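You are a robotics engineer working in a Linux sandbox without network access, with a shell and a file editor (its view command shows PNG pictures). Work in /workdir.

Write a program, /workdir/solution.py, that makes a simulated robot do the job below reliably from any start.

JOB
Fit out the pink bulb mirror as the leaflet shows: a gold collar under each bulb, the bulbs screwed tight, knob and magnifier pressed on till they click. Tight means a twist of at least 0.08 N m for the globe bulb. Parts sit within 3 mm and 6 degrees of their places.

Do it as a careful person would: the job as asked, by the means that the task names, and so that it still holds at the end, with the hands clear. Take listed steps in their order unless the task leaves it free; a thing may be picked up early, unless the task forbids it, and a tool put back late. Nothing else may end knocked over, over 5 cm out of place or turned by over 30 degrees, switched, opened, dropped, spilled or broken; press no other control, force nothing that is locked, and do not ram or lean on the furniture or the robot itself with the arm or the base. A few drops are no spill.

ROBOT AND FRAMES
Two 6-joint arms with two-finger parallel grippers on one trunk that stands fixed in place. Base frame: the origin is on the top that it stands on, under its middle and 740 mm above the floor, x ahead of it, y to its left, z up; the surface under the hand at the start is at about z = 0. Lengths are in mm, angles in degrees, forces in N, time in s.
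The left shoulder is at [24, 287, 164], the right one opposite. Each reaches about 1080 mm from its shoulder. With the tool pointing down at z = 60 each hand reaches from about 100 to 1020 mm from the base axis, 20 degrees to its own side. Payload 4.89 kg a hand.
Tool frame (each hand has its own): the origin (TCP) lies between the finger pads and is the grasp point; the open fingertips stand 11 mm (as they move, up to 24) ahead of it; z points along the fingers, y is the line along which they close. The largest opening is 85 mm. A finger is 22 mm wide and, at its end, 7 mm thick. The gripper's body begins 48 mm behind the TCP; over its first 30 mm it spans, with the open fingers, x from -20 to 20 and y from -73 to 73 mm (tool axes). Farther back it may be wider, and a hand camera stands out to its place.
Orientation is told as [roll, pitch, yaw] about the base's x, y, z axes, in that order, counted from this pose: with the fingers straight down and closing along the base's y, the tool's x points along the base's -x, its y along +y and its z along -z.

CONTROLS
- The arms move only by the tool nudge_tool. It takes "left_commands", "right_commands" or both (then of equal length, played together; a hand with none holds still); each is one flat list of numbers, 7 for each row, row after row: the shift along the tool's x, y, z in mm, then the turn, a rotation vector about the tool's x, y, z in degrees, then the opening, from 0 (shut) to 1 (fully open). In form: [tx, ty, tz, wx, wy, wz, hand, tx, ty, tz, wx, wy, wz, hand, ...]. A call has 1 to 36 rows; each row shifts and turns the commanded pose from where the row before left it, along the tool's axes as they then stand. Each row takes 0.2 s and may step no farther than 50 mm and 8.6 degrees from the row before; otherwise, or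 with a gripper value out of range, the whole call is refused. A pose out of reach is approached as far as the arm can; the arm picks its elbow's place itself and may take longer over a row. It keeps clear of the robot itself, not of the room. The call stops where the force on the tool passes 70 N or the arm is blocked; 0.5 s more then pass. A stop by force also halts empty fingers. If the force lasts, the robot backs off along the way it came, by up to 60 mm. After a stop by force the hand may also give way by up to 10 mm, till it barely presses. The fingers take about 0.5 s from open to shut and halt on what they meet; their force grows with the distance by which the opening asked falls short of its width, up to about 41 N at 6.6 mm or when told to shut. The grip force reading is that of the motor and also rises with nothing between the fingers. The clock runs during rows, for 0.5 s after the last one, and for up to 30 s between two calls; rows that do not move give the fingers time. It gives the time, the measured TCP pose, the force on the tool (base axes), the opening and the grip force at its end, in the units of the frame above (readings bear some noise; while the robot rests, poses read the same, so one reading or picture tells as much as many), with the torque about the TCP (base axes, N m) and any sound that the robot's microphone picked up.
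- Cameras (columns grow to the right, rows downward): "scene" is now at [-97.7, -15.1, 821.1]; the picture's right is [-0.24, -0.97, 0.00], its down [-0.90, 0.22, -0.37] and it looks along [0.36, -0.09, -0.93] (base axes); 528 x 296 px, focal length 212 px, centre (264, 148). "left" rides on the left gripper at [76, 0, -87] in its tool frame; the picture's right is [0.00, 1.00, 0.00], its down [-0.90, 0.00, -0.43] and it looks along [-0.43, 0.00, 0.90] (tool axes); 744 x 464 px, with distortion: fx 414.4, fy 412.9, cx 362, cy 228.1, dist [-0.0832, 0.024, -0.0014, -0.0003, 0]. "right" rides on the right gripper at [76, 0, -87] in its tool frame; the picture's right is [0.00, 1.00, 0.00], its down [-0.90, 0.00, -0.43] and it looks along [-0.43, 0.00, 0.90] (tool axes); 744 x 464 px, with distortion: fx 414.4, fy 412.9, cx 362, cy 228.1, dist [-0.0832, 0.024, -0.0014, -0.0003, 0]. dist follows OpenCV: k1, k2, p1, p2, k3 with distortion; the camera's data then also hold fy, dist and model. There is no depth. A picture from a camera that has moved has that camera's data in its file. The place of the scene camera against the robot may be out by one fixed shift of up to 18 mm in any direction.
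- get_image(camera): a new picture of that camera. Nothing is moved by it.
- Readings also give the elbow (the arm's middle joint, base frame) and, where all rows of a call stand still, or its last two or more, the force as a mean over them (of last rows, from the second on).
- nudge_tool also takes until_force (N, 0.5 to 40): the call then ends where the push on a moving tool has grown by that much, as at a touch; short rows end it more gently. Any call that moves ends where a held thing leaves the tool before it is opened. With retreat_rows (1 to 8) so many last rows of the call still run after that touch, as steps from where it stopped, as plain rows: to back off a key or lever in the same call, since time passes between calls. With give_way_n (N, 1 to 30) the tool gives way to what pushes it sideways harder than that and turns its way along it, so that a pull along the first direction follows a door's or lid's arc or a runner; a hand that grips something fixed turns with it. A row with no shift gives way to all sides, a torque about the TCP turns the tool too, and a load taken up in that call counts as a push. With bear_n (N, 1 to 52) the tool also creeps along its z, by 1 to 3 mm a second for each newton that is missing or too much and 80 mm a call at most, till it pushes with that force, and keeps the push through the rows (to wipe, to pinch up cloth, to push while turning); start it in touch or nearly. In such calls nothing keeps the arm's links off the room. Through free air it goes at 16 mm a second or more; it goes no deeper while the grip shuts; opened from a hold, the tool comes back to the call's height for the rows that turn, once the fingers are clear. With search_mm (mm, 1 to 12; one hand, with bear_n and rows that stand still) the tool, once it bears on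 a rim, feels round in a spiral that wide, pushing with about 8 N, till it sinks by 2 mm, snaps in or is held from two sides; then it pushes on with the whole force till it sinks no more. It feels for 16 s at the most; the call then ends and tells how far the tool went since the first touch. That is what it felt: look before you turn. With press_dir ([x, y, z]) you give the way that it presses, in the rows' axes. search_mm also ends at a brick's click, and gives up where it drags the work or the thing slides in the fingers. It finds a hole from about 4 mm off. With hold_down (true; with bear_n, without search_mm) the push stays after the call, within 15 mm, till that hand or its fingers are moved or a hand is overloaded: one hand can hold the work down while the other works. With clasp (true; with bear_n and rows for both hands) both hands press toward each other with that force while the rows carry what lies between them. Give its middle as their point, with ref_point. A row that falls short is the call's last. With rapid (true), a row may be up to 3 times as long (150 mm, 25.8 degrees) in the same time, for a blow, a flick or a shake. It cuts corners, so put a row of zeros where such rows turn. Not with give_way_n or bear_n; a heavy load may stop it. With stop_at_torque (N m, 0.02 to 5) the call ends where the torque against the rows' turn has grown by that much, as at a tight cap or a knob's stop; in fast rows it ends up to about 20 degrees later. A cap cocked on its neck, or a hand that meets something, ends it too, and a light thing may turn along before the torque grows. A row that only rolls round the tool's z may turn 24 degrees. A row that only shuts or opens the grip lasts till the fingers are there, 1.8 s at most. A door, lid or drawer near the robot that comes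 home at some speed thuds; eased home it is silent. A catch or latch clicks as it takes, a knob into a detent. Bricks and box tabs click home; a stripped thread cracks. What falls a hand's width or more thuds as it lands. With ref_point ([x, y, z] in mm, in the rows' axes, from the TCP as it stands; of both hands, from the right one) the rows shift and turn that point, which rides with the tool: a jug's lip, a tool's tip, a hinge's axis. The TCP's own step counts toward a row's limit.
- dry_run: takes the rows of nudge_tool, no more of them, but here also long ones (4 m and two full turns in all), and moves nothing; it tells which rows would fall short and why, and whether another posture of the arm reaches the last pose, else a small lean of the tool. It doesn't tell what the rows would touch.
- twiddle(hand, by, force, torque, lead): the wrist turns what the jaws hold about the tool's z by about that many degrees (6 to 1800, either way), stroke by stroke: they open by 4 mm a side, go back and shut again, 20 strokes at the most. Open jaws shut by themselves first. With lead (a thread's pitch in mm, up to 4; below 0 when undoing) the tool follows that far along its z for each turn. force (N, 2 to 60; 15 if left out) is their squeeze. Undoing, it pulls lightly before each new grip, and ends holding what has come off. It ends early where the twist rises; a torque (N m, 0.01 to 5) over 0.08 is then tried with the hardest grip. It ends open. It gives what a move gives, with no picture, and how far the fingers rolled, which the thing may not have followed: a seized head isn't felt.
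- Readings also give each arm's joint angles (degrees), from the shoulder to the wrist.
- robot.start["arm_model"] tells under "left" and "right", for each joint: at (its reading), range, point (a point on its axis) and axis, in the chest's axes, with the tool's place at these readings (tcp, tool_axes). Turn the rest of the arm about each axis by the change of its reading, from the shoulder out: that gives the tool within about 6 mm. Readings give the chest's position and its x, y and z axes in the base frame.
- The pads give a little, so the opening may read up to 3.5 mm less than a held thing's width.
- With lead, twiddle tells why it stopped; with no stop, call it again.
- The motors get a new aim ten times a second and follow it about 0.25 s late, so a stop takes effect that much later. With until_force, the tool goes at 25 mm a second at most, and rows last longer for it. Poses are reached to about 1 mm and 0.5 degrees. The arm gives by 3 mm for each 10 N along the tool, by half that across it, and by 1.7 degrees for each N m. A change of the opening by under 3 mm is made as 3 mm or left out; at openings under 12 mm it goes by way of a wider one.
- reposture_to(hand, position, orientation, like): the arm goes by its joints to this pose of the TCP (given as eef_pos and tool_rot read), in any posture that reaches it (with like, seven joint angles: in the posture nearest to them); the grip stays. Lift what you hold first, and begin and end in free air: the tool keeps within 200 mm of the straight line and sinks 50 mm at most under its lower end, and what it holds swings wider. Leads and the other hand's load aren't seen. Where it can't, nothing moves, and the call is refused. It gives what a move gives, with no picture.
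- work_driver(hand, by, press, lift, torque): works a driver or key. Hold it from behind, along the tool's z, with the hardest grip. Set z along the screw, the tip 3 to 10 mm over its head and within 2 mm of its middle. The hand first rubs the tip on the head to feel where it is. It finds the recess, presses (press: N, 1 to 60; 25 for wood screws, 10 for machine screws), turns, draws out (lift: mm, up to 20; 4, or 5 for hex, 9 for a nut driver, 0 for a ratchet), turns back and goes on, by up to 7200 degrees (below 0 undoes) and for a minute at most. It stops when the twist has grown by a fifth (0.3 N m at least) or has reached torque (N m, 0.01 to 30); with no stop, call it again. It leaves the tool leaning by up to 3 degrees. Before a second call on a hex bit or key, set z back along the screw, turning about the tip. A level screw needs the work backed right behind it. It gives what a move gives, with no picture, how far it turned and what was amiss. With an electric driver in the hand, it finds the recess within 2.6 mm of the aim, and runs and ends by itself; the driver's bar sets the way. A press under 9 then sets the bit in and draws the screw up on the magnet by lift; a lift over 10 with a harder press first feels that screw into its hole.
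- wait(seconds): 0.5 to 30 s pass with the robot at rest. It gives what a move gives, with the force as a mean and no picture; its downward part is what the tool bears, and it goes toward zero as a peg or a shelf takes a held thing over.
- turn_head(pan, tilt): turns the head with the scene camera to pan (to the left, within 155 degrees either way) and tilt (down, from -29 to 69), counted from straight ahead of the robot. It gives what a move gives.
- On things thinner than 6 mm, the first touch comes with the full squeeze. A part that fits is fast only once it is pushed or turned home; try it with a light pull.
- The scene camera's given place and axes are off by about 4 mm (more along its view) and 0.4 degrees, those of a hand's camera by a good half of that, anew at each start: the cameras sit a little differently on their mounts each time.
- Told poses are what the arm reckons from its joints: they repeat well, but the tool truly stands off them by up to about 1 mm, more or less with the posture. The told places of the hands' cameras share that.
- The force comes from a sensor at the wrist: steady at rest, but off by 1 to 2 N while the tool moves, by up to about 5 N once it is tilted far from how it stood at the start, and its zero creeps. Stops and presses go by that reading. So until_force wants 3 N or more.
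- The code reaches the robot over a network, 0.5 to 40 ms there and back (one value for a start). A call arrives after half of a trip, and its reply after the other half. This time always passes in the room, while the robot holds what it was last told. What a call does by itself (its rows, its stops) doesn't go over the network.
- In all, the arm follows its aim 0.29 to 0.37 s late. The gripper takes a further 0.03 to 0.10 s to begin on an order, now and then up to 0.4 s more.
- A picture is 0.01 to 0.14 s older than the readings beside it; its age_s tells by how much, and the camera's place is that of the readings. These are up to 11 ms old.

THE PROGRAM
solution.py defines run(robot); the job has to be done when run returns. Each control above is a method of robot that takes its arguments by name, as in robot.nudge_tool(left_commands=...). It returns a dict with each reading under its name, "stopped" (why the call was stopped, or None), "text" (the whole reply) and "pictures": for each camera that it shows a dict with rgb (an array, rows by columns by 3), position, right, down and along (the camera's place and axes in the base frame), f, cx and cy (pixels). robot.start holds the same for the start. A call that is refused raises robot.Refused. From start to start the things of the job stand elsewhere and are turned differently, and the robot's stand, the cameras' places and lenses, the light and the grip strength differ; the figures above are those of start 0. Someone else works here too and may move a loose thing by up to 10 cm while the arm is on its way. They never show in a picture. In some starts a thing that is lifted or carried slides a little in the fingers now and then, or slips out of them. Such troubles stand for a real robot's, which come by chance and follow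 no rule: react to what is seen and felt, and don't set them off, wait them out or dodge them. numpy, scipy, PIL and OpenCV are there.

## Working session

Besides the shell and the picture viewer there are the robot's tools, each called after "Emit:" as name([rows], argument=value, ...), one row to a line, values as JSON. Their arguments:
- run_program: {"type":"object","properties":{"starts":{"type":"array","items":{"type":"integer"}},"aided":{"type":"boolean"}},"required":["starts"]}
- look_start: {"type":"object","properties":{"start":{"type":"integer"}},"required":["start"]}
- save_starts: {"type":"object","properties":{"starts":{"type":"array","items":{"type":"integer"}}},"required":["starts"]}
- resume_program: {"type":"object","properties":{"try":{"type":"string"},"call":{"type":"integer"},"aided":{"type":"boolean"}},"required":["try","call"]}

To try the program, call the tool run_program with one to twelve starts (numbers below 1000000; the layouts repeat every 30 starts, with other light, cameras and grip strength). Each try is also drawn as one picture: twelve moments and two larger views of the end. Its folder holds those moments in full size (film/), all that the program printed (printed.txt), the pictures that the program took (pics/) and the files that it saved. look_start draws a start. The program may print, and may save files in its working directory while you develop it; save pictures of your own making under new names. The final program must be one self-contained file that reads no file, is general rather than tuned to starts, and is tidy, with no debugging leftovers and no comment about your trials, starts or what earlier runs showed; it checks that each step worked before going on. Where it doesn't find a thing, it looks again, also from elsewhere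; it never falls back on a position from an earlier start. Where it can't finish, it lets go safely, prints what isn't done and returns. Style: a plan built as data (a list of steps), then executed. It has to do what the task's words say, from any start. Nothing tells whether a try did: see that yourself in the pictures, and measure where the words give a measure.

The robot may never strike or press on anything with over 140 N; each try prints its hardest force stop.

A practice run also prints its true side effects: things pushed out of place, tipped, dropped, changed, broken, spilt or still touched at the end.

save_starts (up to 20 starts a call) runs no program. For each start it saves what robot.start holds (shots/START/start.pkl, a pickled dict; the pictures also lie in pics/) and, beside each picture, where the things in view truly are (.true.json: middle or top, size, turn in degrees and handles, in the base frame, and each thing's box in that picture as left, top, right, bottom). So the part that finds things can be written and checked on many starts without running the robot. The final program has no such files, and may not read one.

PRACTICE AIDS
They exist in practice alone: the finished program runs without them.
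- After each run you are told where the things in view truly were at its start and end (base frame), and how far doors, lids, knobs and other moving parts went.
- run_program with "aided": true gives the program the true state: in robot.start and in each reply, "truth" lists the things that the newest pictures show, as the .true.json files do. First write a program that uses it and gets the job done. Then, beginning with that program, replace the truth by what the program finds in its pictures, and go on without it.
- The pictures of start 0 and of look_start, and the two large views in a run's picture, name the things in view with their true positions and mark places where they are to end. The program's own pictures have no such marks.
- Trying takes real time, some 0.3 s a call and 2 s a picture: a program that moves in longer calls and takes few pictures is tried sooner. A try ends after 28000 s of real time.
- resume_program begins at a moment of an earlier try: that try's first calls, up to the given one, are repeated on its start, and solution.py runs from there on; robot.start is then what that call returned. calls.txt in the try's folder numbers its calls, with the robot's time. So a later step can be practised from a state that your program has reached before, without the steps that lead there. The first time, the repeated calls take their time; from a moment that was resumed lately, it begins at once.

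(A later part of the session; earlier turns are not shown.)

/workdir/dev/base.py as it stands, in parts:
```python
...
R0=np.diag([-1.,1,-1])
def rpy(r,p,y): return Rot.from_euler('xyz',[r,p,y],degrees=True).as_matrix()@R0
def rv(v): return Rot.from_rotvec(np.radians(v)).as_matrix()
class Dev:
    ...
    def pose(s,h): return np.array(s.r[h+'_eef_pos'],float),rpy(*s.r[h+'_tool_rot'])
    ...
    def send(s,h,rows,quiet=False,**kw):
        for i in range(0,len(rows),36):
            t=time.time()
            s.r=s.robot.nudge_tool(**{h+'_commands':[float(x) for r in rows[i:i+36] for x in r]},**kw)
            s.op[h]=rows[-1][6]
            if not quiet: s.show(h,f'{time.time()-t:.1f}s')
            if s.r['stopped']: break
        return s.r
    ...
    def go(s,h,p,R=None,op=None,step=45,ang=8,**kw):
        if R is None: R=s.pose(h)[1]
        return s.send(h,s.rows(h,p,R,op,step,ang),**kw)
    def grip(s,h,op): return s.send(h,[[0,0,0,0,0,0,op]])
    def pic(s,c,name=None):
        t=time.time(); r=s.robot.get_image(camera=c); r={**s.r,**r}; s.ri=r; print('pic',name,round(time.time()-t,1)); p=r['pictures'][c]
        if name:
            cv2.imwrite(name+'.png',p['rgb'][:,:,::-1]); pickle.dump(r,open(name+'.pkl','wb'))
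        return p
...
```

View /workdir/view/a.png

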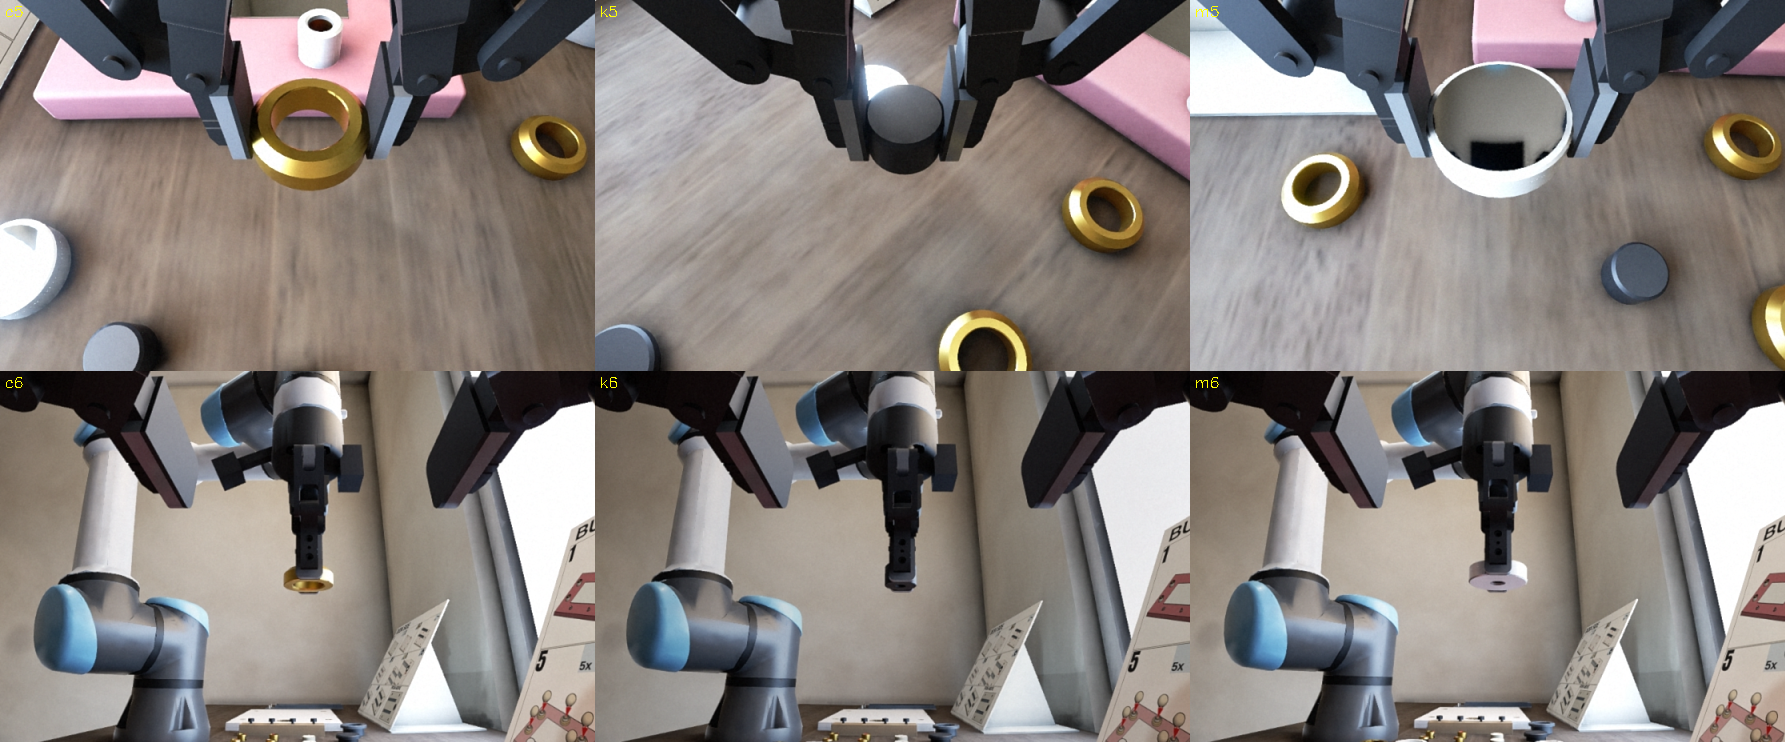

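```bash
cd /workdir; cat > dev/meas.py <<'E'
import pickle,numpy as np,cv2,sys
from scipy.optimize import least_squares
from scipy.spatial.transform import Rotation as Rot
class V:
    def __init__(s,f,cam=None):
        r=pickle.load(open(f,'rb')); p=list(r['pictures'].values())[0]; s.p=p; s.r=r
        s.rgb=p['rgb']; s.im=cv2.GaussianBlur(s.rgb.astype(np.float32),(0,0),0.7)
        s.c0=np.array(p['position']); s.R0=Rot.from_matrix(np.array([p['right'],p['down'],p['along']]).T).as_matrix()
        s.set(np.zeros(6) if cam is None else cam)
    def set(s,d):
        s.c=s.c0+s.R0@d[:3]; s.R=s.R0@Rot.from_rotvec(np.radians(d[3:6])).as_matrix()
    def proj(s,P):
        q=(np.asarray(P,float)-s.c)@s.R; x=q[...,0]/q[...,2]; y=q[...,1]/q[...,2]; k1,k2,p1,p2,k3=s.p['dist']; r2=x*x+y*y
        g=1+k1*r2+k2*r2*r2
        return np.stack([s.p['f']*(x*g+2*p1*x*y+p2*(r2+2*x*x))+s.p['cx'],s.p['fy']*(y*g+p1*(r2+2*y*y)+2*p2*x*y)+s.p['cy']],-1)
    def edges(s,P,Q,rng):
        a=s.proj(P); t=s.proj(Q)-a; t/=np.linalg.norm(t,axis=1)[:,None]; n=np.c_[t[:,1],-t[:,0]]
        o=np.arange(-rng,rng+.01,.25); X=(a[:,None]+o[None,:,None]*n[:,None]).astype(np.float32)
        v=cv2.remap(s.im,X[...,0],X[...,1],cv2.INTER_LINEAR)
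        g=np.linalg.norm(v[:,4:]-v[:,:-4],axis=2); o=o[2:-2]
        i=g.argmax(1); ok=(i>0)&(i<len(o)-1)&(g.max(1)>4)&(a[:,0]>6)&(a[:,0]<738)&(a[:,1]>6)&(a[:,1]<458)
        ok&=~((a[:,1]>275)&((a[:,0]<225)|(a[:,0]>490)))
        return a+o[i][:,None]*n,n,ok
    def rect(s,c,z,half,res):
        g=np.arange(-half,half,res); X,Y=np.meshgrid(c[0]+g,c[1]-g); u=s.proj(np.stack([X,Y,X*0+z],-1)).astype(np.float32)
        return cv2.remap(s.rgb,u[...,0],u[...,1],cv2.INTER_CUBIC)
def circ(x,y,z,r,a): return np.c_[x+r*np.cos(a),y+r*np.sin(a),np.full(len(a),z)]
E
cat > dev/m1.py <<'E'
from meas import *
R='../runs/006_start0/'
vs=[V(R+f'f{i}.pkl') for i in range(21)]
A=np.linspace(0,2*np.pi,48,endpoint=False)
# inner socket circles + stud tops
S=np.array([[381,-25],[337,92],[337,-142],[235,92],[235,-142]],float)
x=np.r_[np.zeros(6),S.ravel(),52,8.5]
def model(x,k): return circ(*x[6+2*k:8+2*k],x[16],x[17],A),circ(*x[6+2*k:8+2*k],x[16],x[17],A+.01)
for rng in(8,6,4,3,2,2):
    obs=[]
    for v in vs:
        v.set(x[:6])
        for k in range(5):
            P,Q=model(x,k)
            if ((P[0]-v.c)@v.R)[2]<50: continue
            e,n,ok=v.edges(P,Q,rng)
            if ok.sum()>30: obs.append((v,k,e,n,ok))
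    def res(x):
        for v in vs: v.set(x[:6])
        return np.concatenate([((v.proj(model(x,k)[0])-e)*n).sum(1)[ok] for v,k,e,n,ok in obs]+[x[:3]/10])
    r=least_squares(res,x,loss='cauchy',f_scale=rng/4); x=r.x; print(rng,np.round(x,2),np.median(abs(r.fun)))
np.save('cam6.npy',x[:6])
t=[]
for i,c,z in[(6,(178,-85),28),(7,(178,-85),28),(9,(178,35),28),(10,(178,35),28),(13,(235,92),52),(14,(235,92),52)]:
    v=vs[i]; u=v.proj([*c,z+5]).astype(int); im=v.rgb[u[1]-60:u[1]+60,u[0]-60:u[0]+60][::-1,::-1,::-1]; t.append(cv2.resize(im,(480,480),interpolation=cv2.INTER_CUBIC))
cv2.imwrite('../view/a.png',np.vstack([np.hstack(t[:3]),np.hstack(t[3:])]))
E
cd dev; python3 m1.py
```

```text
8 [ 1.5900e+00  2.1500e+00  2.5800e+00  4.0000e-02 -2.0000e-02 -1.6000e-01
  3.8190e+02 -2.5100e+01  3.3885e+02  9.2310e+01  3.3992e+02 -1.4312e+02
  2.3505e+02  9.2400e+01  2.3548e+02 -1.4310e+02  5.1170e+01  7.2400e+00] 0.7910767617801333
6 [ 1.6400e+00  2.4000e+00  3.6200e+00  9.0000e-02 -0.0000e+00 -1.6000e-01
  3.8222e+02 -2.5320e+01  3.4007e+02  9.2590e+01  3.4027e+02 -1.4296e+02
  2.3520e+02  9.2590e+01  2.3541e+02 -1.4315e+02  5.0210e+01  7.3300e+00] 0.2726164713610802
4 [ 1.6400e+00  2.4200e+00  3.6800e+00  1.0000e-01 -1.0000e-02 -1.5000e-01
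  3.8216e+02 -2.5350e+01  3.4014e+02  9.2540e+01  3.4022e+02 -1.4293e+02
  2.3514e+02  9.2570e+01  2.3531e+02 -1.4313e+02  5.0280e+01  7.3700e+00] 0.25922202871306116
3 [ 1.6500e+00  2.3900e+00  3.7000e+00  9.0000e-02 -1.0000e-02 -1.5000e-01
  3.8211e+02 -2.5360e+01  3.4012e+02  9.2530e+01  3.4019e+02 -1.4292e+02
  2.3509e+02  9.2550e+01  2.3528e+02 -1.4313e+02  5.0320e+01  7.3900e+00] 0.24676491846973964
2 [ 1.6500e+00  2.4400e+00  3.6500e+00  1.0000e-01 -1.0000e-02 -1.5000e-01
  3.8209e+02 -2.5380e+01  3.4008e+02  9.2530e+01  3.4017e+02 -1.4293e+02
  2.3508e+02  9.2550e+01  2.3523e+02 -1.4315e+02  5.0400e+01  7.4000e+00] 0.2425572459496814
2 [ 1.6600e+00  2.4200e+00  3.6400e+00  9.0000e-02 -1.0000e-02 -1.4000e-01
  3.8209e+02 -2.5380e+01  3.4009e+02  9.2520e+01  3.4015e+02 -1.4294e+02
  2.3507e+02  9.2540e+01  2.3523e+02 -1.4316e+02  5.0400e+01  7.4000e+00] 0.247228151203518
```

View /workdir/view/a.png

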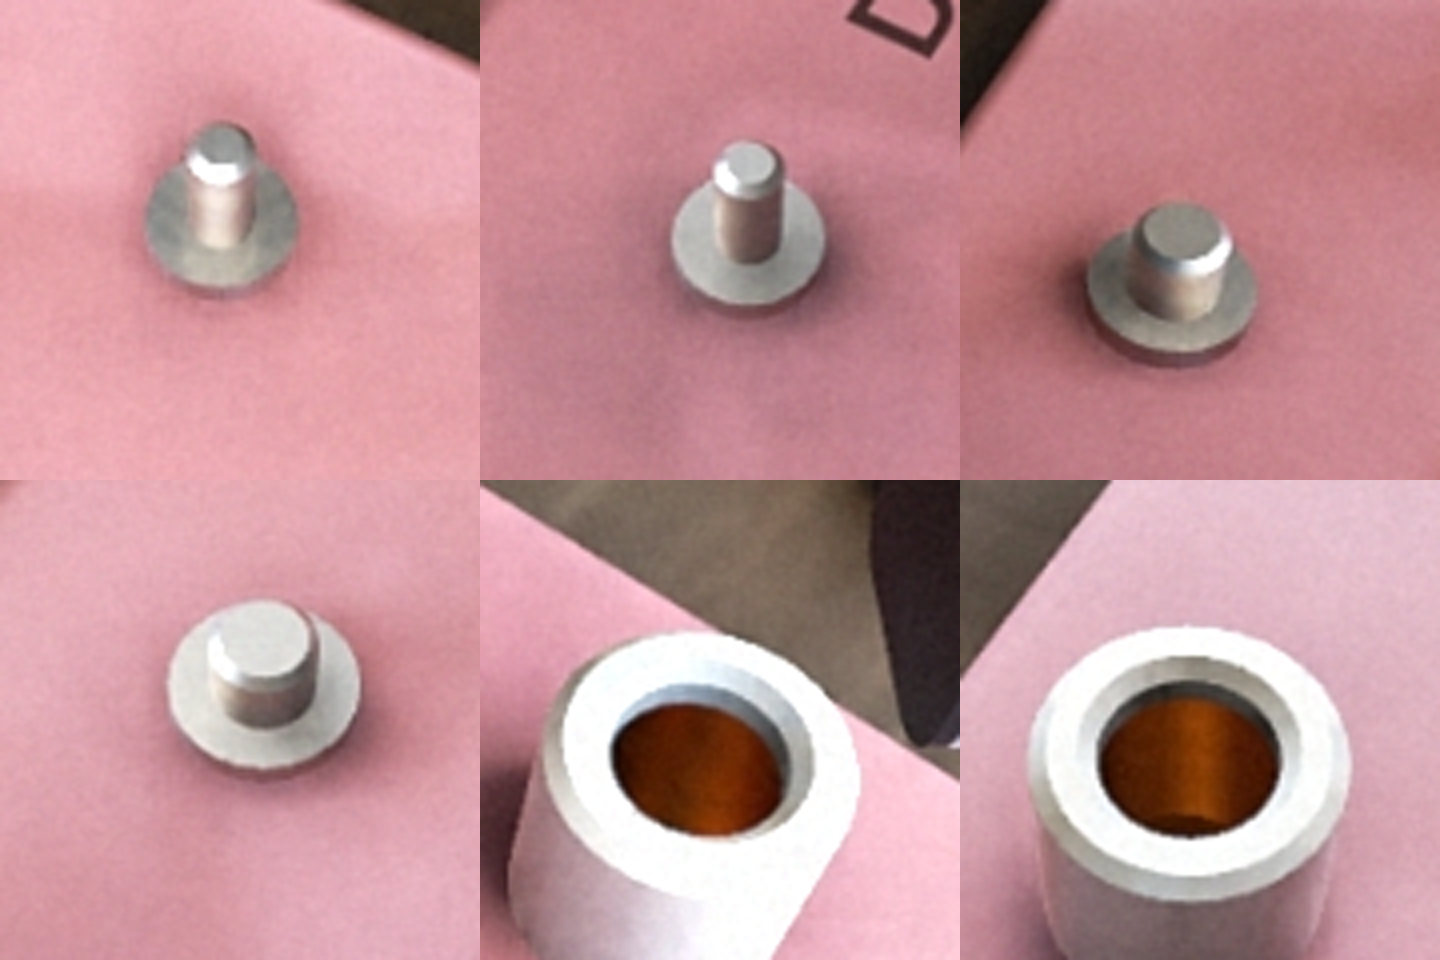

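```bash
cd /workdir/dev; cat > m2.py <<'E'
from meas import *
np.set_printoptions(suppress=True,linewidth=200)
R='../runs/006_start0/'; cam=np.load('cam6.npy')
A=np.linspace(0,2*np.pi,64,endpoint=False)
def visible(P,c,xy,prof):
    d=c-P; d/=np.linalg.norm(d,axis=1)[:,None]
    t=np.arange(0.8,40,.4); X=P[:,None]+t[None,:,None]*d[:,None]
    r=np.hypot(X[...,0]-xy[0],X[...,1]-xy[1]); z=X[...,2]
    m=np.zeros((1000,400),np.uint8); cv2.fillPoly(m,[np.round(np.array(prof)*10).astype(np.int32)],1); m=cv2.erode(m,np.ones((3,3)))
    return ~m[np.clip((z*10).astype(int),0,999),np.clip((r*10).astype(int),0,399)].any(1)
def fit(name,files,xy,rings,close):
    vs=[V(R+f+'.pkl',cam) for f in files]; x=np.r_[xy,np.array(rings,float).ravel()]; x0=x.copy()
    for rng in(4,3,2.5,2,1.75,1.75):
        obs=[]
        for v in vs:
            for k,(r,z) in enumerate(x[2:].reshape(-1,2)):
                P=circ(*x[:2],z,r,A); e,n,ok=v.edges(P,circ(*x[:2],z,r,A+.01),rng); ok&=visible(P,v.c,x[:2],close(x[2:].reshape(-1,2).tolist()))
                obs.append((v,k,e,n,ok))
        res=lambda x:np.concatenate([((v.proj(circ(*x[:2],x[3+2*k],x[2+2*k],A))-e)*n).sum(1)[ok] for v,k,e,n,ok in obs]+[(x-x0)*.2])
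        s=least_squares(res,x,loss='cauchy',f_scale=.5); x=s.x
    print(name,np.round(x[:2],2),np.round(x[2:].reshape(-1,2),2).tolist(),round(np.median(abs(s.fun)),2))
    out=[]
    for v in vs[:2]:
        rr=x[2:].reshape(-1,2); u=v.proj([*x[:2],rr[:,1].mean()]).astype(int); h=int(rr[:,0].max()*3.4+18)
        k=360/(2*h); im=cv2.resize(v.rgb[u[1]-h:u[1]+h,u[0]-h:u[0]+h,::-1],(360,360),interpolation=cv2.INTER_CUBIC)
        for r,z in rr:
            P=circ(*x[:2],z,r,A)
            for p in v.proj(P)[visible(P,v.c,x[:2],close(rr.tolist()))]: cv2.circle(im,tuple(((p-u+h+.5)*k).astype(int)),1,(0,255,0),-1)
        out.append(im[::-1,::-1])
    return np.hstack(out)
solid=lambda p:[[0,p[0][1]]]+p+[[0,p[-1][1]]]
o=[fit('socket',['f12','f13','f14'],(235.07,92.54),[(13,28),(13,50.5),(11.5,52),(9,52),(7.4,50.4),(7.4,48)],lambda p:p+[[7.4,28]]),
fit('shaft',['f6','f7','f8'],(178,-85),[(7,28),(7,30),(3,30),(3,39.5),(2,40.5)],solid),
fit('stud',['f9','f10','f11'],(178,30),[(8,28),(8,30),(5,30),(5,36),(4,37)],solid),
fit('collar',['c0','c1','c2'],(243,187),[(22,0),(22,9),(18,14),(14,14),(14,1)],lambda p:p),
fit('knob',['k0','k1','k2'],(330,266),[(14,0),(14,17.5),(12.5,19)],solid),
fit('mag',['m0','m1','m2'],(399,226),[(26,0),(26,12),(24.5,14),(23,14)],solid)]
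cv2.imwrite('../view/a.png',np.vstack([np.hstack(o[i:i+2]) for i in(0,2,4)]))
E
python3 m2.py
```

```text
socket [235.14  92.5 ] [[13.06, 27.89], [13.07, 50.29], [11.67, 52.08], [8.71, 52.28], [7.47, 50.35], [7.55, 47.44]] 0.25
shaft [178.3  -85.84] [[6.41, 28.17], [6.05, 29.18], [4.35, 30.56], [2.32, 38.49], [1.5, 40.08]] 0.52
stud [177.99  29.61] [[9.04, 30.86], [9.05, 30.88], [4.87, 30.71], [5.0, 37.72], [4.02, 38.91]] 0.25
collar [243.21 186.78] [[21.59, -1.35], [22.03, 9.6], [17.99, 13.73], [13.53, 12.95], [13.68, 0.32]] 0.25
knob [329.66 265.18] [[13.94, -0.09], [14.03, 17.19], [12.73, 19.56]] 0.26
mag [399.49 225.02] [[26.05, 0.88], [26.08, 12.75], [26.08, 12.77], [22.83, 14.34]] 0.24
```

View /workdir/view/a.png

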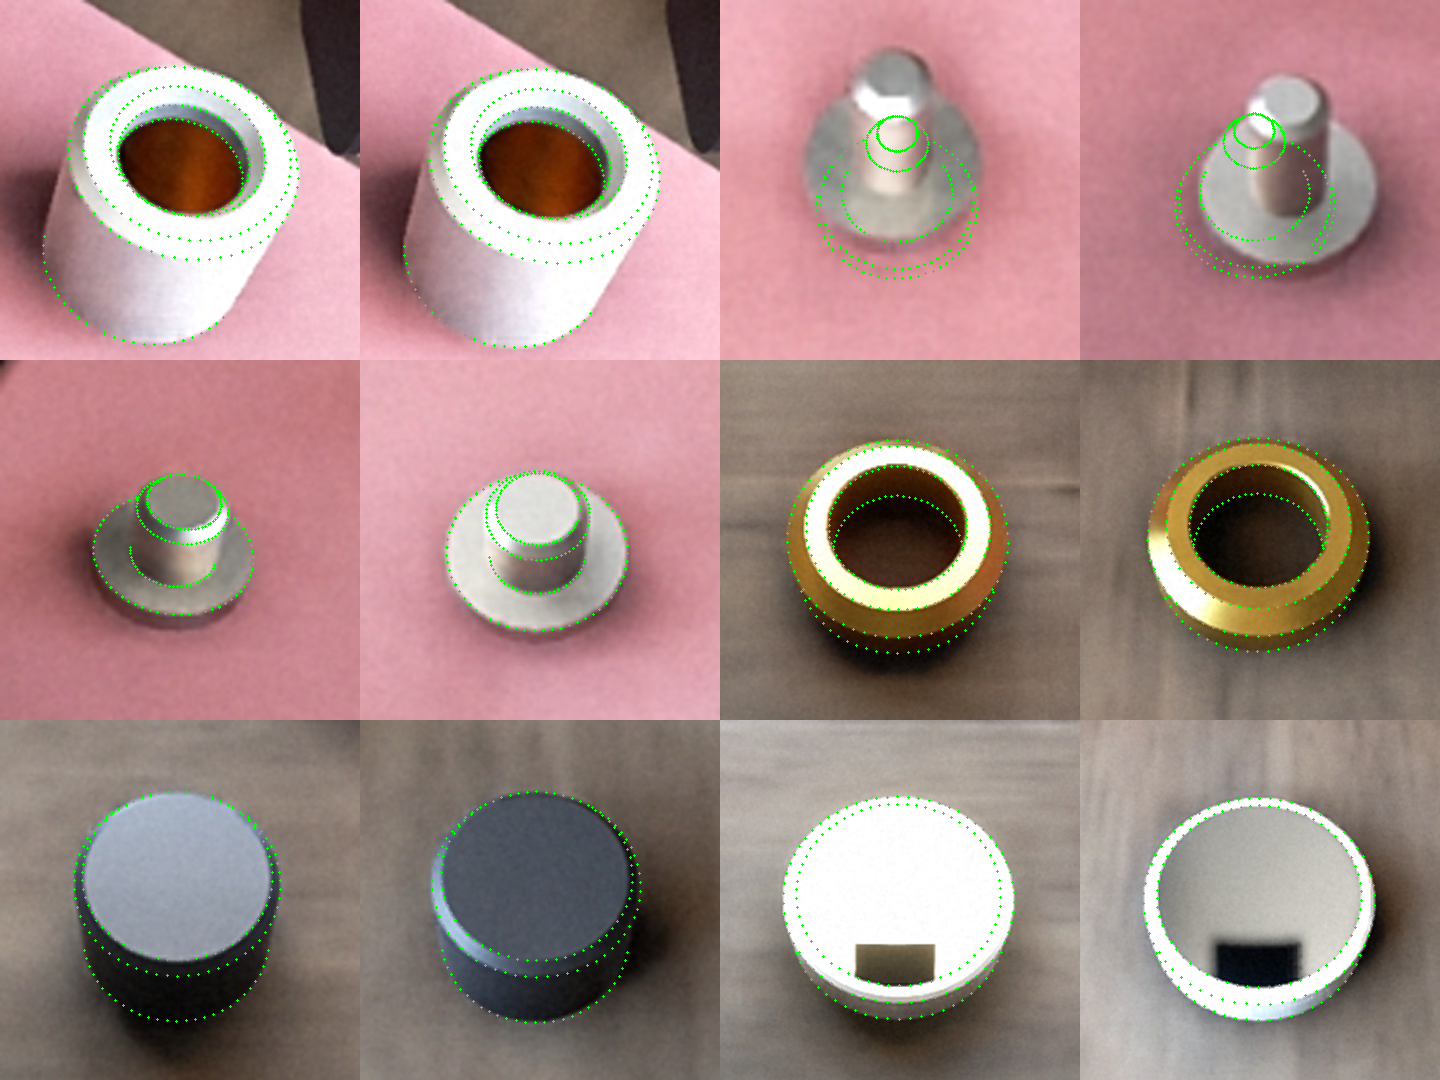

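```bash
cd /workdir/dev; sed -n '1,/^solid=/p' m2.py > m3.py; cat >> m3.py <<'E'
o=fit('shaft',['f6','f7','f8'],(178,-87),[(7,28),(7,31),(3,31),(3,43.5),(2,44.5)],solid)
o=fit('shaft',['f6','f7','f8'],(178,-88),[(7,28),(7,31),(3,31),(3,43.5),(2,44.5)],solid)
# rack + right camera
vs=[V(R+f'r{i}.pkl') for i in range(3)]
x=np.r_[np.zeros(6),305,-270,57,30,7.8,0]
def model(x,k):
    c=(x[6]+k*x[8],x[7]+k*x[11]); return circ(*c,x[9],x[10],A),circ(*c,x[9],x[10],A+.01)
for rng in(12,10,8,6,4,3,2,2):
    obs=[]
    for v in vs:
        v.set(x[:6])
        for k in range(-2,3):
            P,Q=model(x,k); e,n,ok=v.edges(P,Q,rng)
            if ok.sum()>40: obs.append((v,k,e,n,ok))
    def res(x):
        for v in vs: v.set(x[:6])
        return np.concatenate([((v.proj(model(x,k)[0])-e)*n).sum(1)[ok] for v,k,e,n,ok in obs]+[x[:3]/10,x[3:6],[(x[9]-30)*10]])
    r=least_squares(res,x,loss='cauchy',f_scale=rng/4); x=r.x
print(np.round(x,2),np.median(abs(r.fun))); cr=x[:6]
bs=[V(R+f'b{i}.pkl',cr) for i in range(3)]
# sphere centre
def sil(v,c,r):
    d=c-v.c; L=np.linalg.norm(d); d/=L; a=np.cross(d,[1,0.1,0]); a/=np.linalg.norm(a); b=np.cross(d,a)
    f=lambda A:c-d*r*r/L+r*np.sqrt(1-r*r/L/L)*(np.cos(A)[:,None]*a+np.sin(A)[:,None]*b); return f(A),f(A+.01)
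x=np.array([322-1,-399-15.7,22.5,22.5])
for rng in(14,10,6,4,3,2):
    obs=[(v,*v.edges(*sil(v,x[:3],x[3]),rng)) for v in bs]
    r=least_squares(lambda x:np.concatenate([((v.proj(sil(v,x[:3],x[3])[0])-e)*n).sum(1)[ok] for v,e,n,ok in obs]),x,loss='cauchy',f_scale=rng/6); x=r.x
print('globe',x,np.median(abs(r.fun)))
ims=[]
for v in bs[0],bs[2]:
    az=np.radians(86.5); ax=np.array([np.cos(az)*np.cos(.314),np.sin(az)*np.cos(.314),-np.sin(.314)])
    side=np.cross(ax,x[:3]-v.c); side/=np.linalg.norm(side)
    S,T=np.meshgrid(np.arange(-30,60,.125),np.arange(-30,30,.125)); u=v.proj(x[:3]+S[...,None]*ax+T[...,None]*side).astype(np.float32)
    im=cv2.remap(v.rgb[:,:,::-1],u[...,0],u[...,1],cv2.INTER_CUBIC)
    for k in range(0,720,40): im[:,k]=im[:,k]//2+(0,100,0); 
    for k in range(0,480,40): im[k]=im[k]//2+(0,100,0)
    ims.append(im)
v=V(R+'f1.pkl',cam); im=v.rect((280,-25),28,180,.5)[:,:,::-1].copy()
for a,b in((135,150),(70,85)): cv2.rectangle(im,(360-2*a,360-2*b),(360+2*a,360+2*b),(0,255,0))
cv2.imwrite('../view/a.png',np.vstack([np.hstack([o,o*0]),np.hstack(ims),np.hstack([im,im*0])]))
E
python3 m3.py
```

```text
shaft [176.09 -87.53] [[7.03, 30.77], [7.03, 30.79], [1.87, 30.33], [2.98, 42.59], [2.98, 42.61]] 0.26
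shaft [176.01 -87.54] [[7.04, 30.8], [7.05, 30.81], [2.81, 30.42], [2.05, 43.96], [2.05, 43.94]] 0.26
[   2.9    -0.01  -26.22   -0.23    0.13   -0.03  306.2  -269.77   67.06   30.      8.82    0.01] 0.24019055729904437
globe [ 317.28035507 -417.03028338   25.31704884   26.09650989] 0.22206028604144507
```

View /workdir/view/a.png

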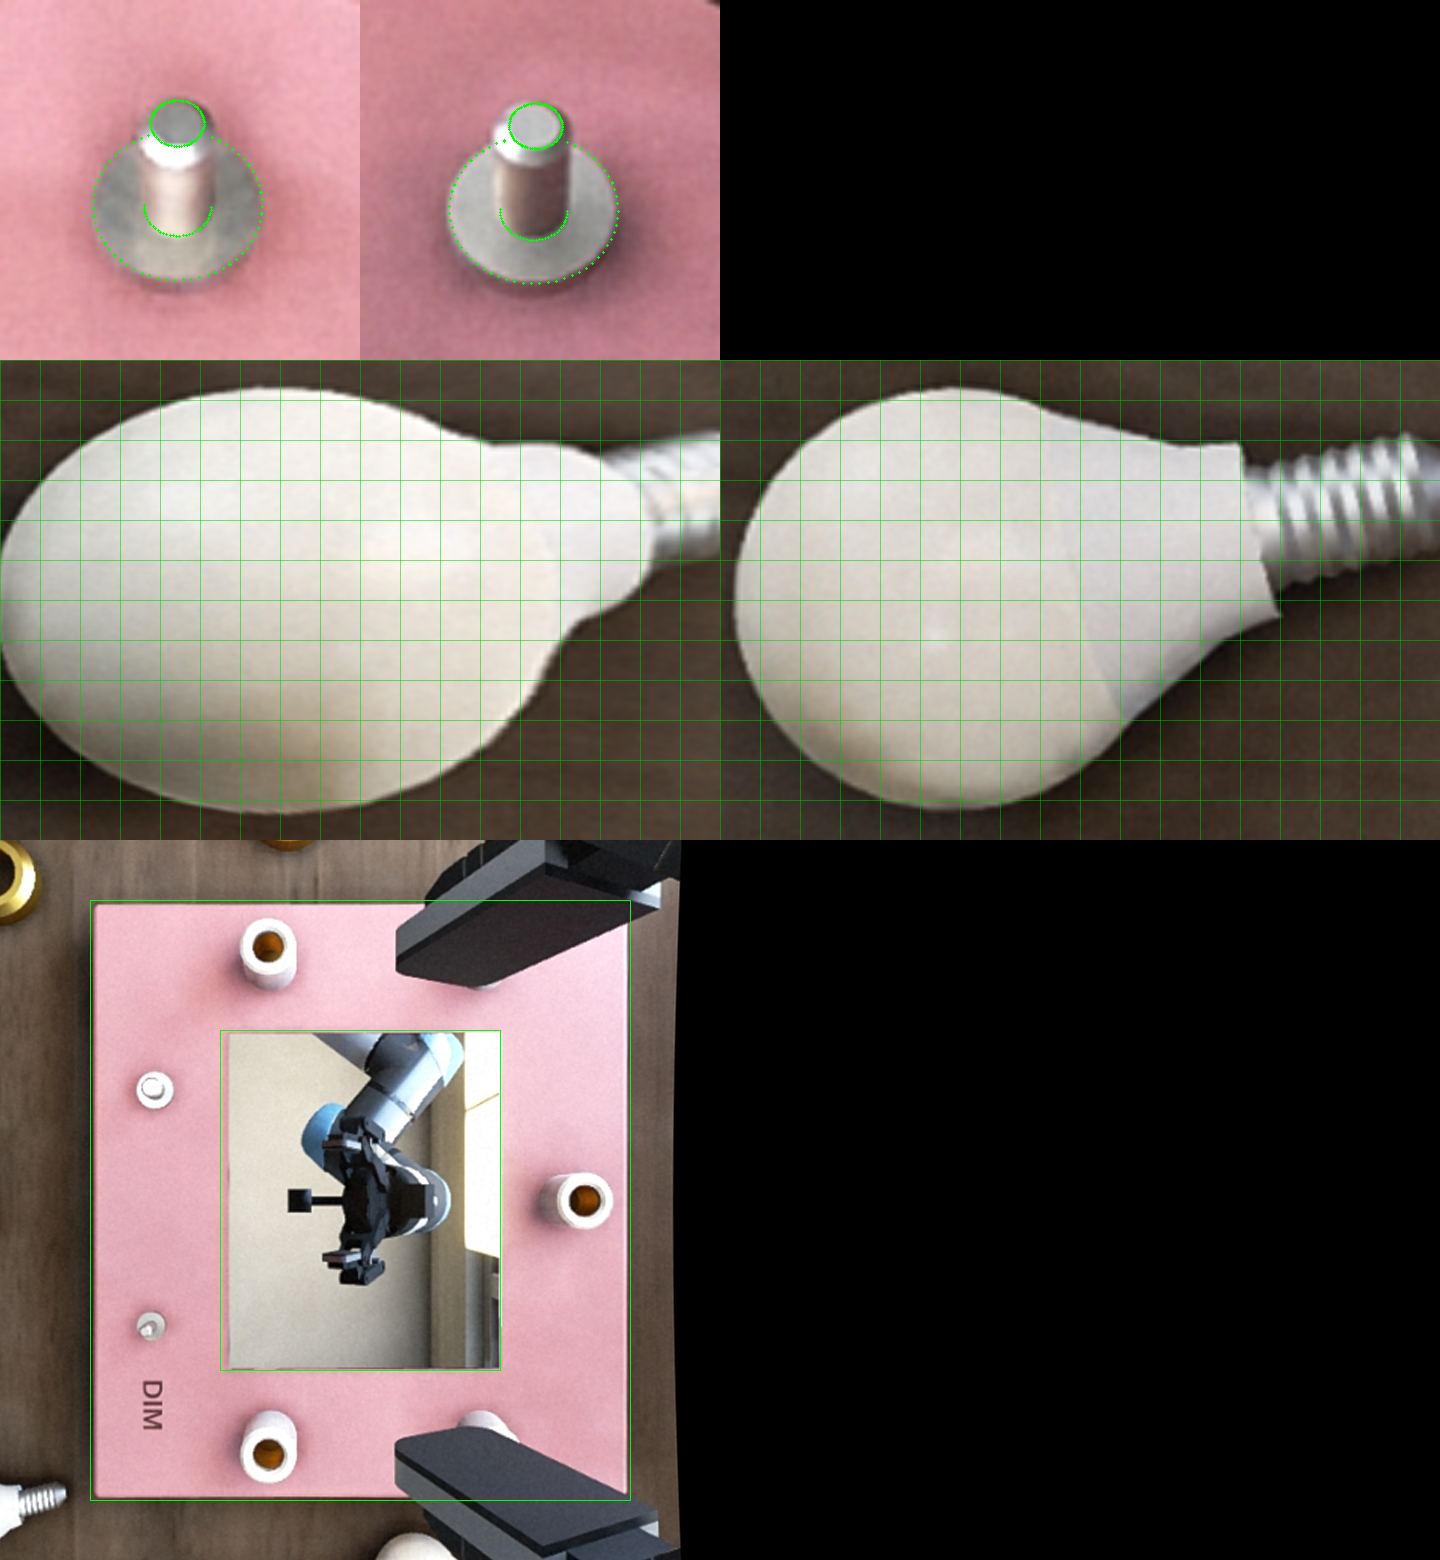

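```bash
cd /workdir/dev; python3 - <<'E'
s=open('m3.py').read()
s=s.replace("[x[:3]/10,x[3:6],[(x[9]-30)*10]]","[x[:3]/10,x[3:6],[(x[9]-30)*10,(x[8]-57.8)*100]]").replace("o=fit('shaft',['f6','f7','f8'],(178,-87)","#")
s=s[:s.index('ims=[]')]+'''
ims=[]
for v in bs:
  for az in (101,):
    az=np.radians(az); ax=np.array([np.cos(az)*np.cos(.314),np.sin(az)*np.cos(.314),-np.sin(.314)])
    side=np.cross(ax,x[:3]-v.c); side/=np.linalg.norm(side)
    S,T=np.meshgrid(np.arange(-30,60,.125),np.arange(-30,30,.125)); u=v.proj(x[:3]+S[...,None]*ax+T[...,None]*side).astype(np.float32)
    im=cv2.remap(v.rgb[:,:,::-1],u[...,0],u[...,1],cv2.INTER_CUBIC)
    for k in range(0,720,40): im[:,k]=im[:,k]//2+(0,100,0); 
    for k in range(0,480,40): im[k]=im[k]//2+(0,100,0)
    ims.append(im); print(np.degrees(np.arccos(ax@(x[:3]-v.c)/np.linalg.norm(x[:3]-v.c))))
v=vs[1]; im=v.rect((305,-270),30,180,.5)[120:600,:,::-1].copy()
cv2.rectangle(im,(360-284,240-56),(360+284,240+56),(0,255,0))
cv2.imwrite('../view/a.png',np.vstack([np.hstack(ims[:2]),np.hstack([ims[2],im])]))
'''
open('m4.py','w').write(s)
E
python3 m4.py
```

```text
shaft [176.01 -87.54] [[7.04, 30.8], [7.05, 30.81], [2.81, 30.42], [2.05, 43.96], [2.05, 43.94]] 0.26
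[   2.51   -0.56    2.66   -0.25    0.13   -0.01  306.25 -269.79   57.8    30.      7.6    -0.01] 0.23995510341856843
globe [ 318.13331677 -414.52008255   21.82790429   22.49642737] 0.21286077258009756
49.47422402758678
84.76715260273998
103.36679733037082
```

View /workdir/view/a.png

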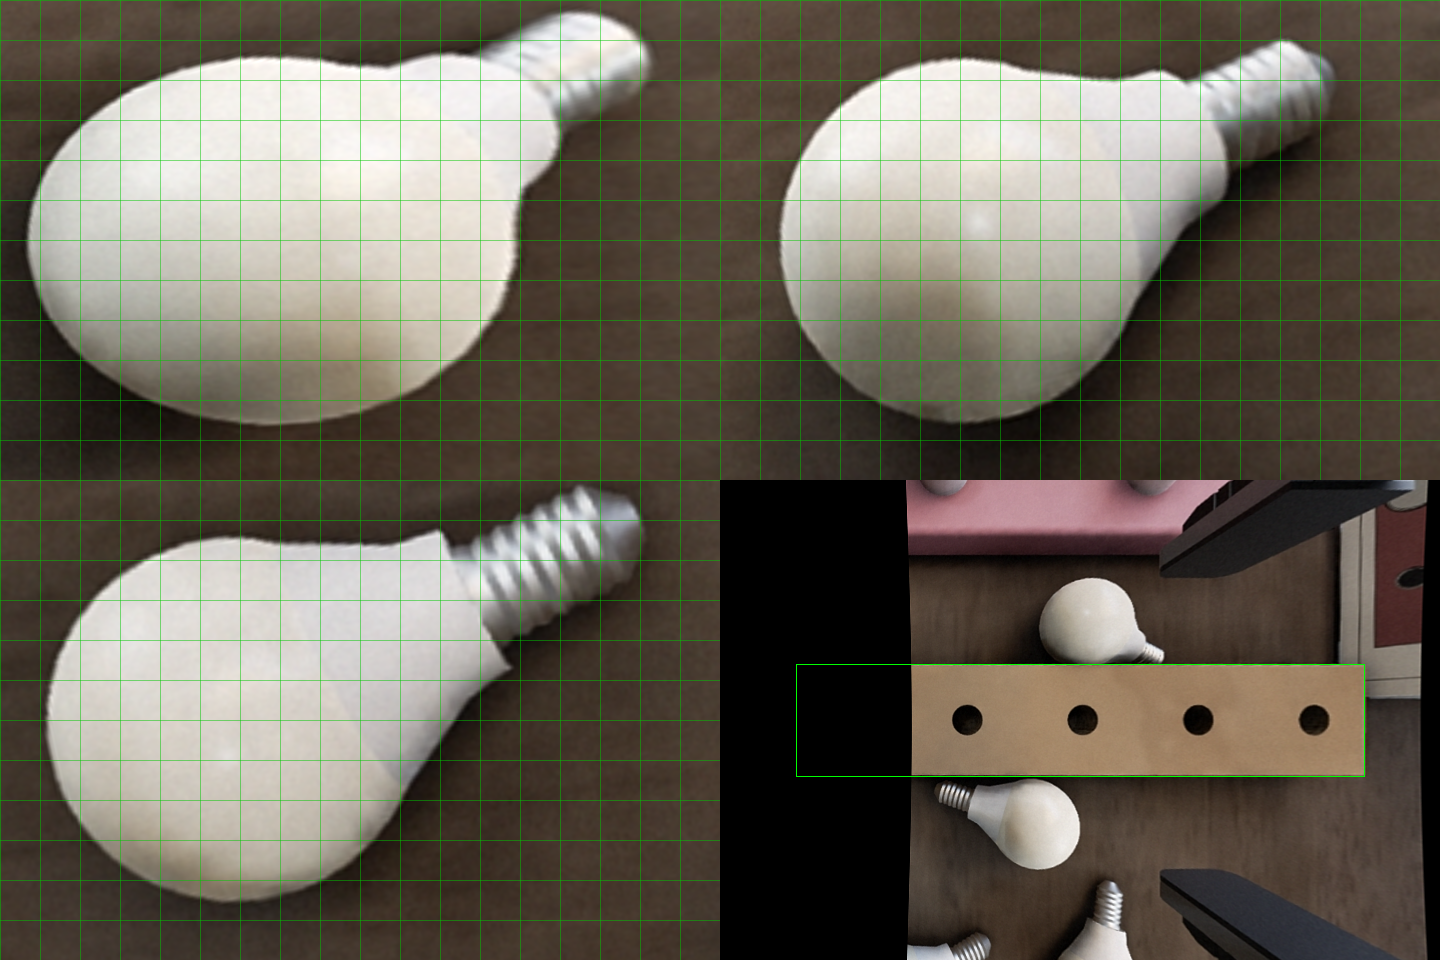

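```bash
cd /workdir/dev; sed -i 's/for az in (101,)/for az in (75.5,)/; s/cv2.imwrite(.*$/cv2.imwrite("..\/view\/a.png",np.hstack(ims[1:]))/' m4.py; python3 m4.py
```

```text
shaft [176.01 -87.54] [[7.04, 30.8], [7.05, 30.81], [2.81, 30.42], [2.05, 43.96], [2.05, 43.94]] 0.26
[   2.51   -0.56    2.66   -0.25    0.13   -0.01  306.25 -269.79   57.8    30.      7.6    -0.01] 0.23995510341856843
globe [ 318.13331677 -414.52008255   21.82790429   22.49642737] 0.21286077258009756
50.58499248893173
73.98608672273728
104.1505635774017
```

View /workdir/view/a.png

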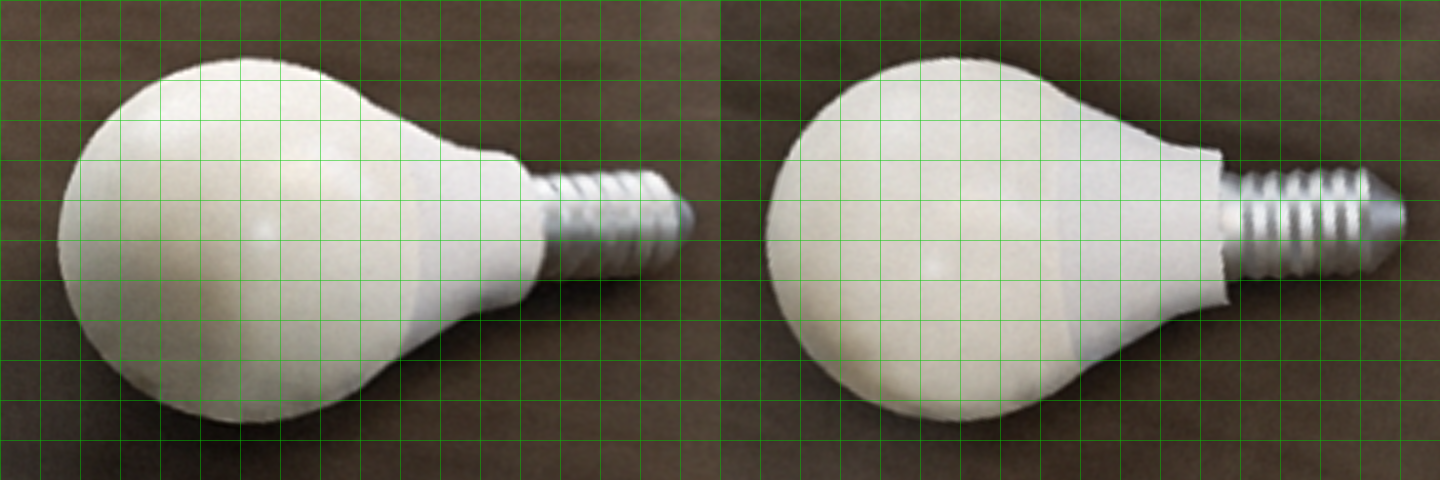

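```bash
cd /workdir
cat > dev/e3.py <<'E'
def run(robot):
    d=Dev(robot); h='left'
    p,R=d.pose(h); d.go(h,p+[0,0,60],quiet=True)
    d.go(h,[350,200,375],rpy(0,0,0),quiet=True)
    def pick(x,y,z,R,op):
        d.go(h,[x,y,100],R,quiet=True); d.send(h,[[0,0,0,0,0,0,op]],quiet=True); d.go(h,[x,y,z+10],R,quiet=True); d.go(h,[x,y,z],R,step=5); d.grip(h,0); d.go(h,[x,y,120],R,quiet=True)
    def txt(): print('   >>',[l for l in d.r['text'].split('\n') if not l.startswith(('left_','right_','chest','head','clock','left j'))])
    R=rpy(0,0,-45)
    pick(243,187,24,R,.75)
    d.go(h,[235,93,120],R,quiet=True); d.go(h,[235,93,80],R); d.pic(h,'c0')
    d.go(h,[235,93,48],R,step=4,until_force=5); d.pic(h,'c1'); d.grip(h,.7); d.go(h,[235,93,120],R,quiet=True); d.pic(h,'c2')
    pick(247,295,24,R,.75)
    d.go(h,[340,93,120],R,quiet=True); d.go(h,[342.5,93,80],R)
    d.go(h,[342.5,93,48],R,step=4,until_force=5)
    d.send(h,[[0,0,0,0,0,0,0]]*3,bear_n=8,search_mm=5); txt()
    d.grip(h,.7); d.go(h,[340,93,120],R,quiet=True)
    pick(330,266,27,R,.6)
    d.go(h,[176,-87.3,120],R,quiet=True); d.go(h,[176,-87.3,75],R); d.pic(h,'k0')
    for f in(4,4,4,4,4,4,4):
        d.go(h,[176,-87.3,45],R,step=3,until_force=f); txt()
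    d.pic(h,'k1'); d.grip(h,.5); d.go(h,[176,-87.3,120],R,quiet=True)
    pick(399,226,23,R,.85)
    d.go(h,[178,29.8,120],R,quiet=True); d.go(h,[178,29.8,66],R); d.pic(h,'m0')
    for f in(4,4,4,4,4,4,4):
        d.go(h,[178,29.8,40],R,step=3,until_force=f); txt()
    d.pic(h,'m1'); d.grip(h,.8); d.go(h,[178,29.8,120],R,quiet=True); d.pic(h,'m2')
    d.go(h,[400,300,250],R,quiet=True)
    h='right'
    g=np.array([318.1,-414.5,22.5]); az=79
    R=rpy(0,0,az)@rv([0,0,0]); R=Rot.from_euler('ZY',[az,-30],degrees=True).as_matrix()@R0
    print(R)
    z=R[:,2]; d.go(h,g-150*z,R); d.send(h,[[0,0,0,0,0,0,.75]]); d.go(h,g-40*z,R); d.pic(h,'b0'); d.go(h,g-12*z,R,step=8); d.grip(h,0); d.pic(h,'b1')
    p,R=d.pose(h); ax=np.array([np.cos(np.radians(az))*.951,np.sin(np.radians(az))*.951,-.309]); gl=R.T@(g-p); al=R.T@ax; print(gl,al)
    d.go(h,p+[0,0,110],R); d.pic(h,'b2')
    R2=Rot.from_euler('ZY',[90,42],degrees=True).as_matrix()@R0; print(R2@al)
    at=lambda z:np.array([305,-270,z+55.5])-R2@gl
    d.go(h,at(70),R2); d.go(h,at(35),R2); d.pic(h,'b3'); d.pic('scene','b3s')
    d.go(h,at(0),R2,step=3,until_force=4); print('tip',d.pose(h)[0]+d.pose(h)[1]@(gl+55.5*al)); d.pic(h,'b4')
    d.grip(h,.75); d.go(h,d.pose(h)[0]-60*R2[:,2],R2); d.pic(h,'b5')
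    R=rpy(0,0,90); d.go(h,[305,-270,160],R); d.go(h,[305,-270,120],R); d.pic(h,'b6')
    print([t for t in d.ri['truth'] if t['name'] in('globe bulb','dimmer knob','round magnifier','bulb collar')])
E
cat dev/base.py dev/e3.py > solution.py
```

```text
(no output)
```

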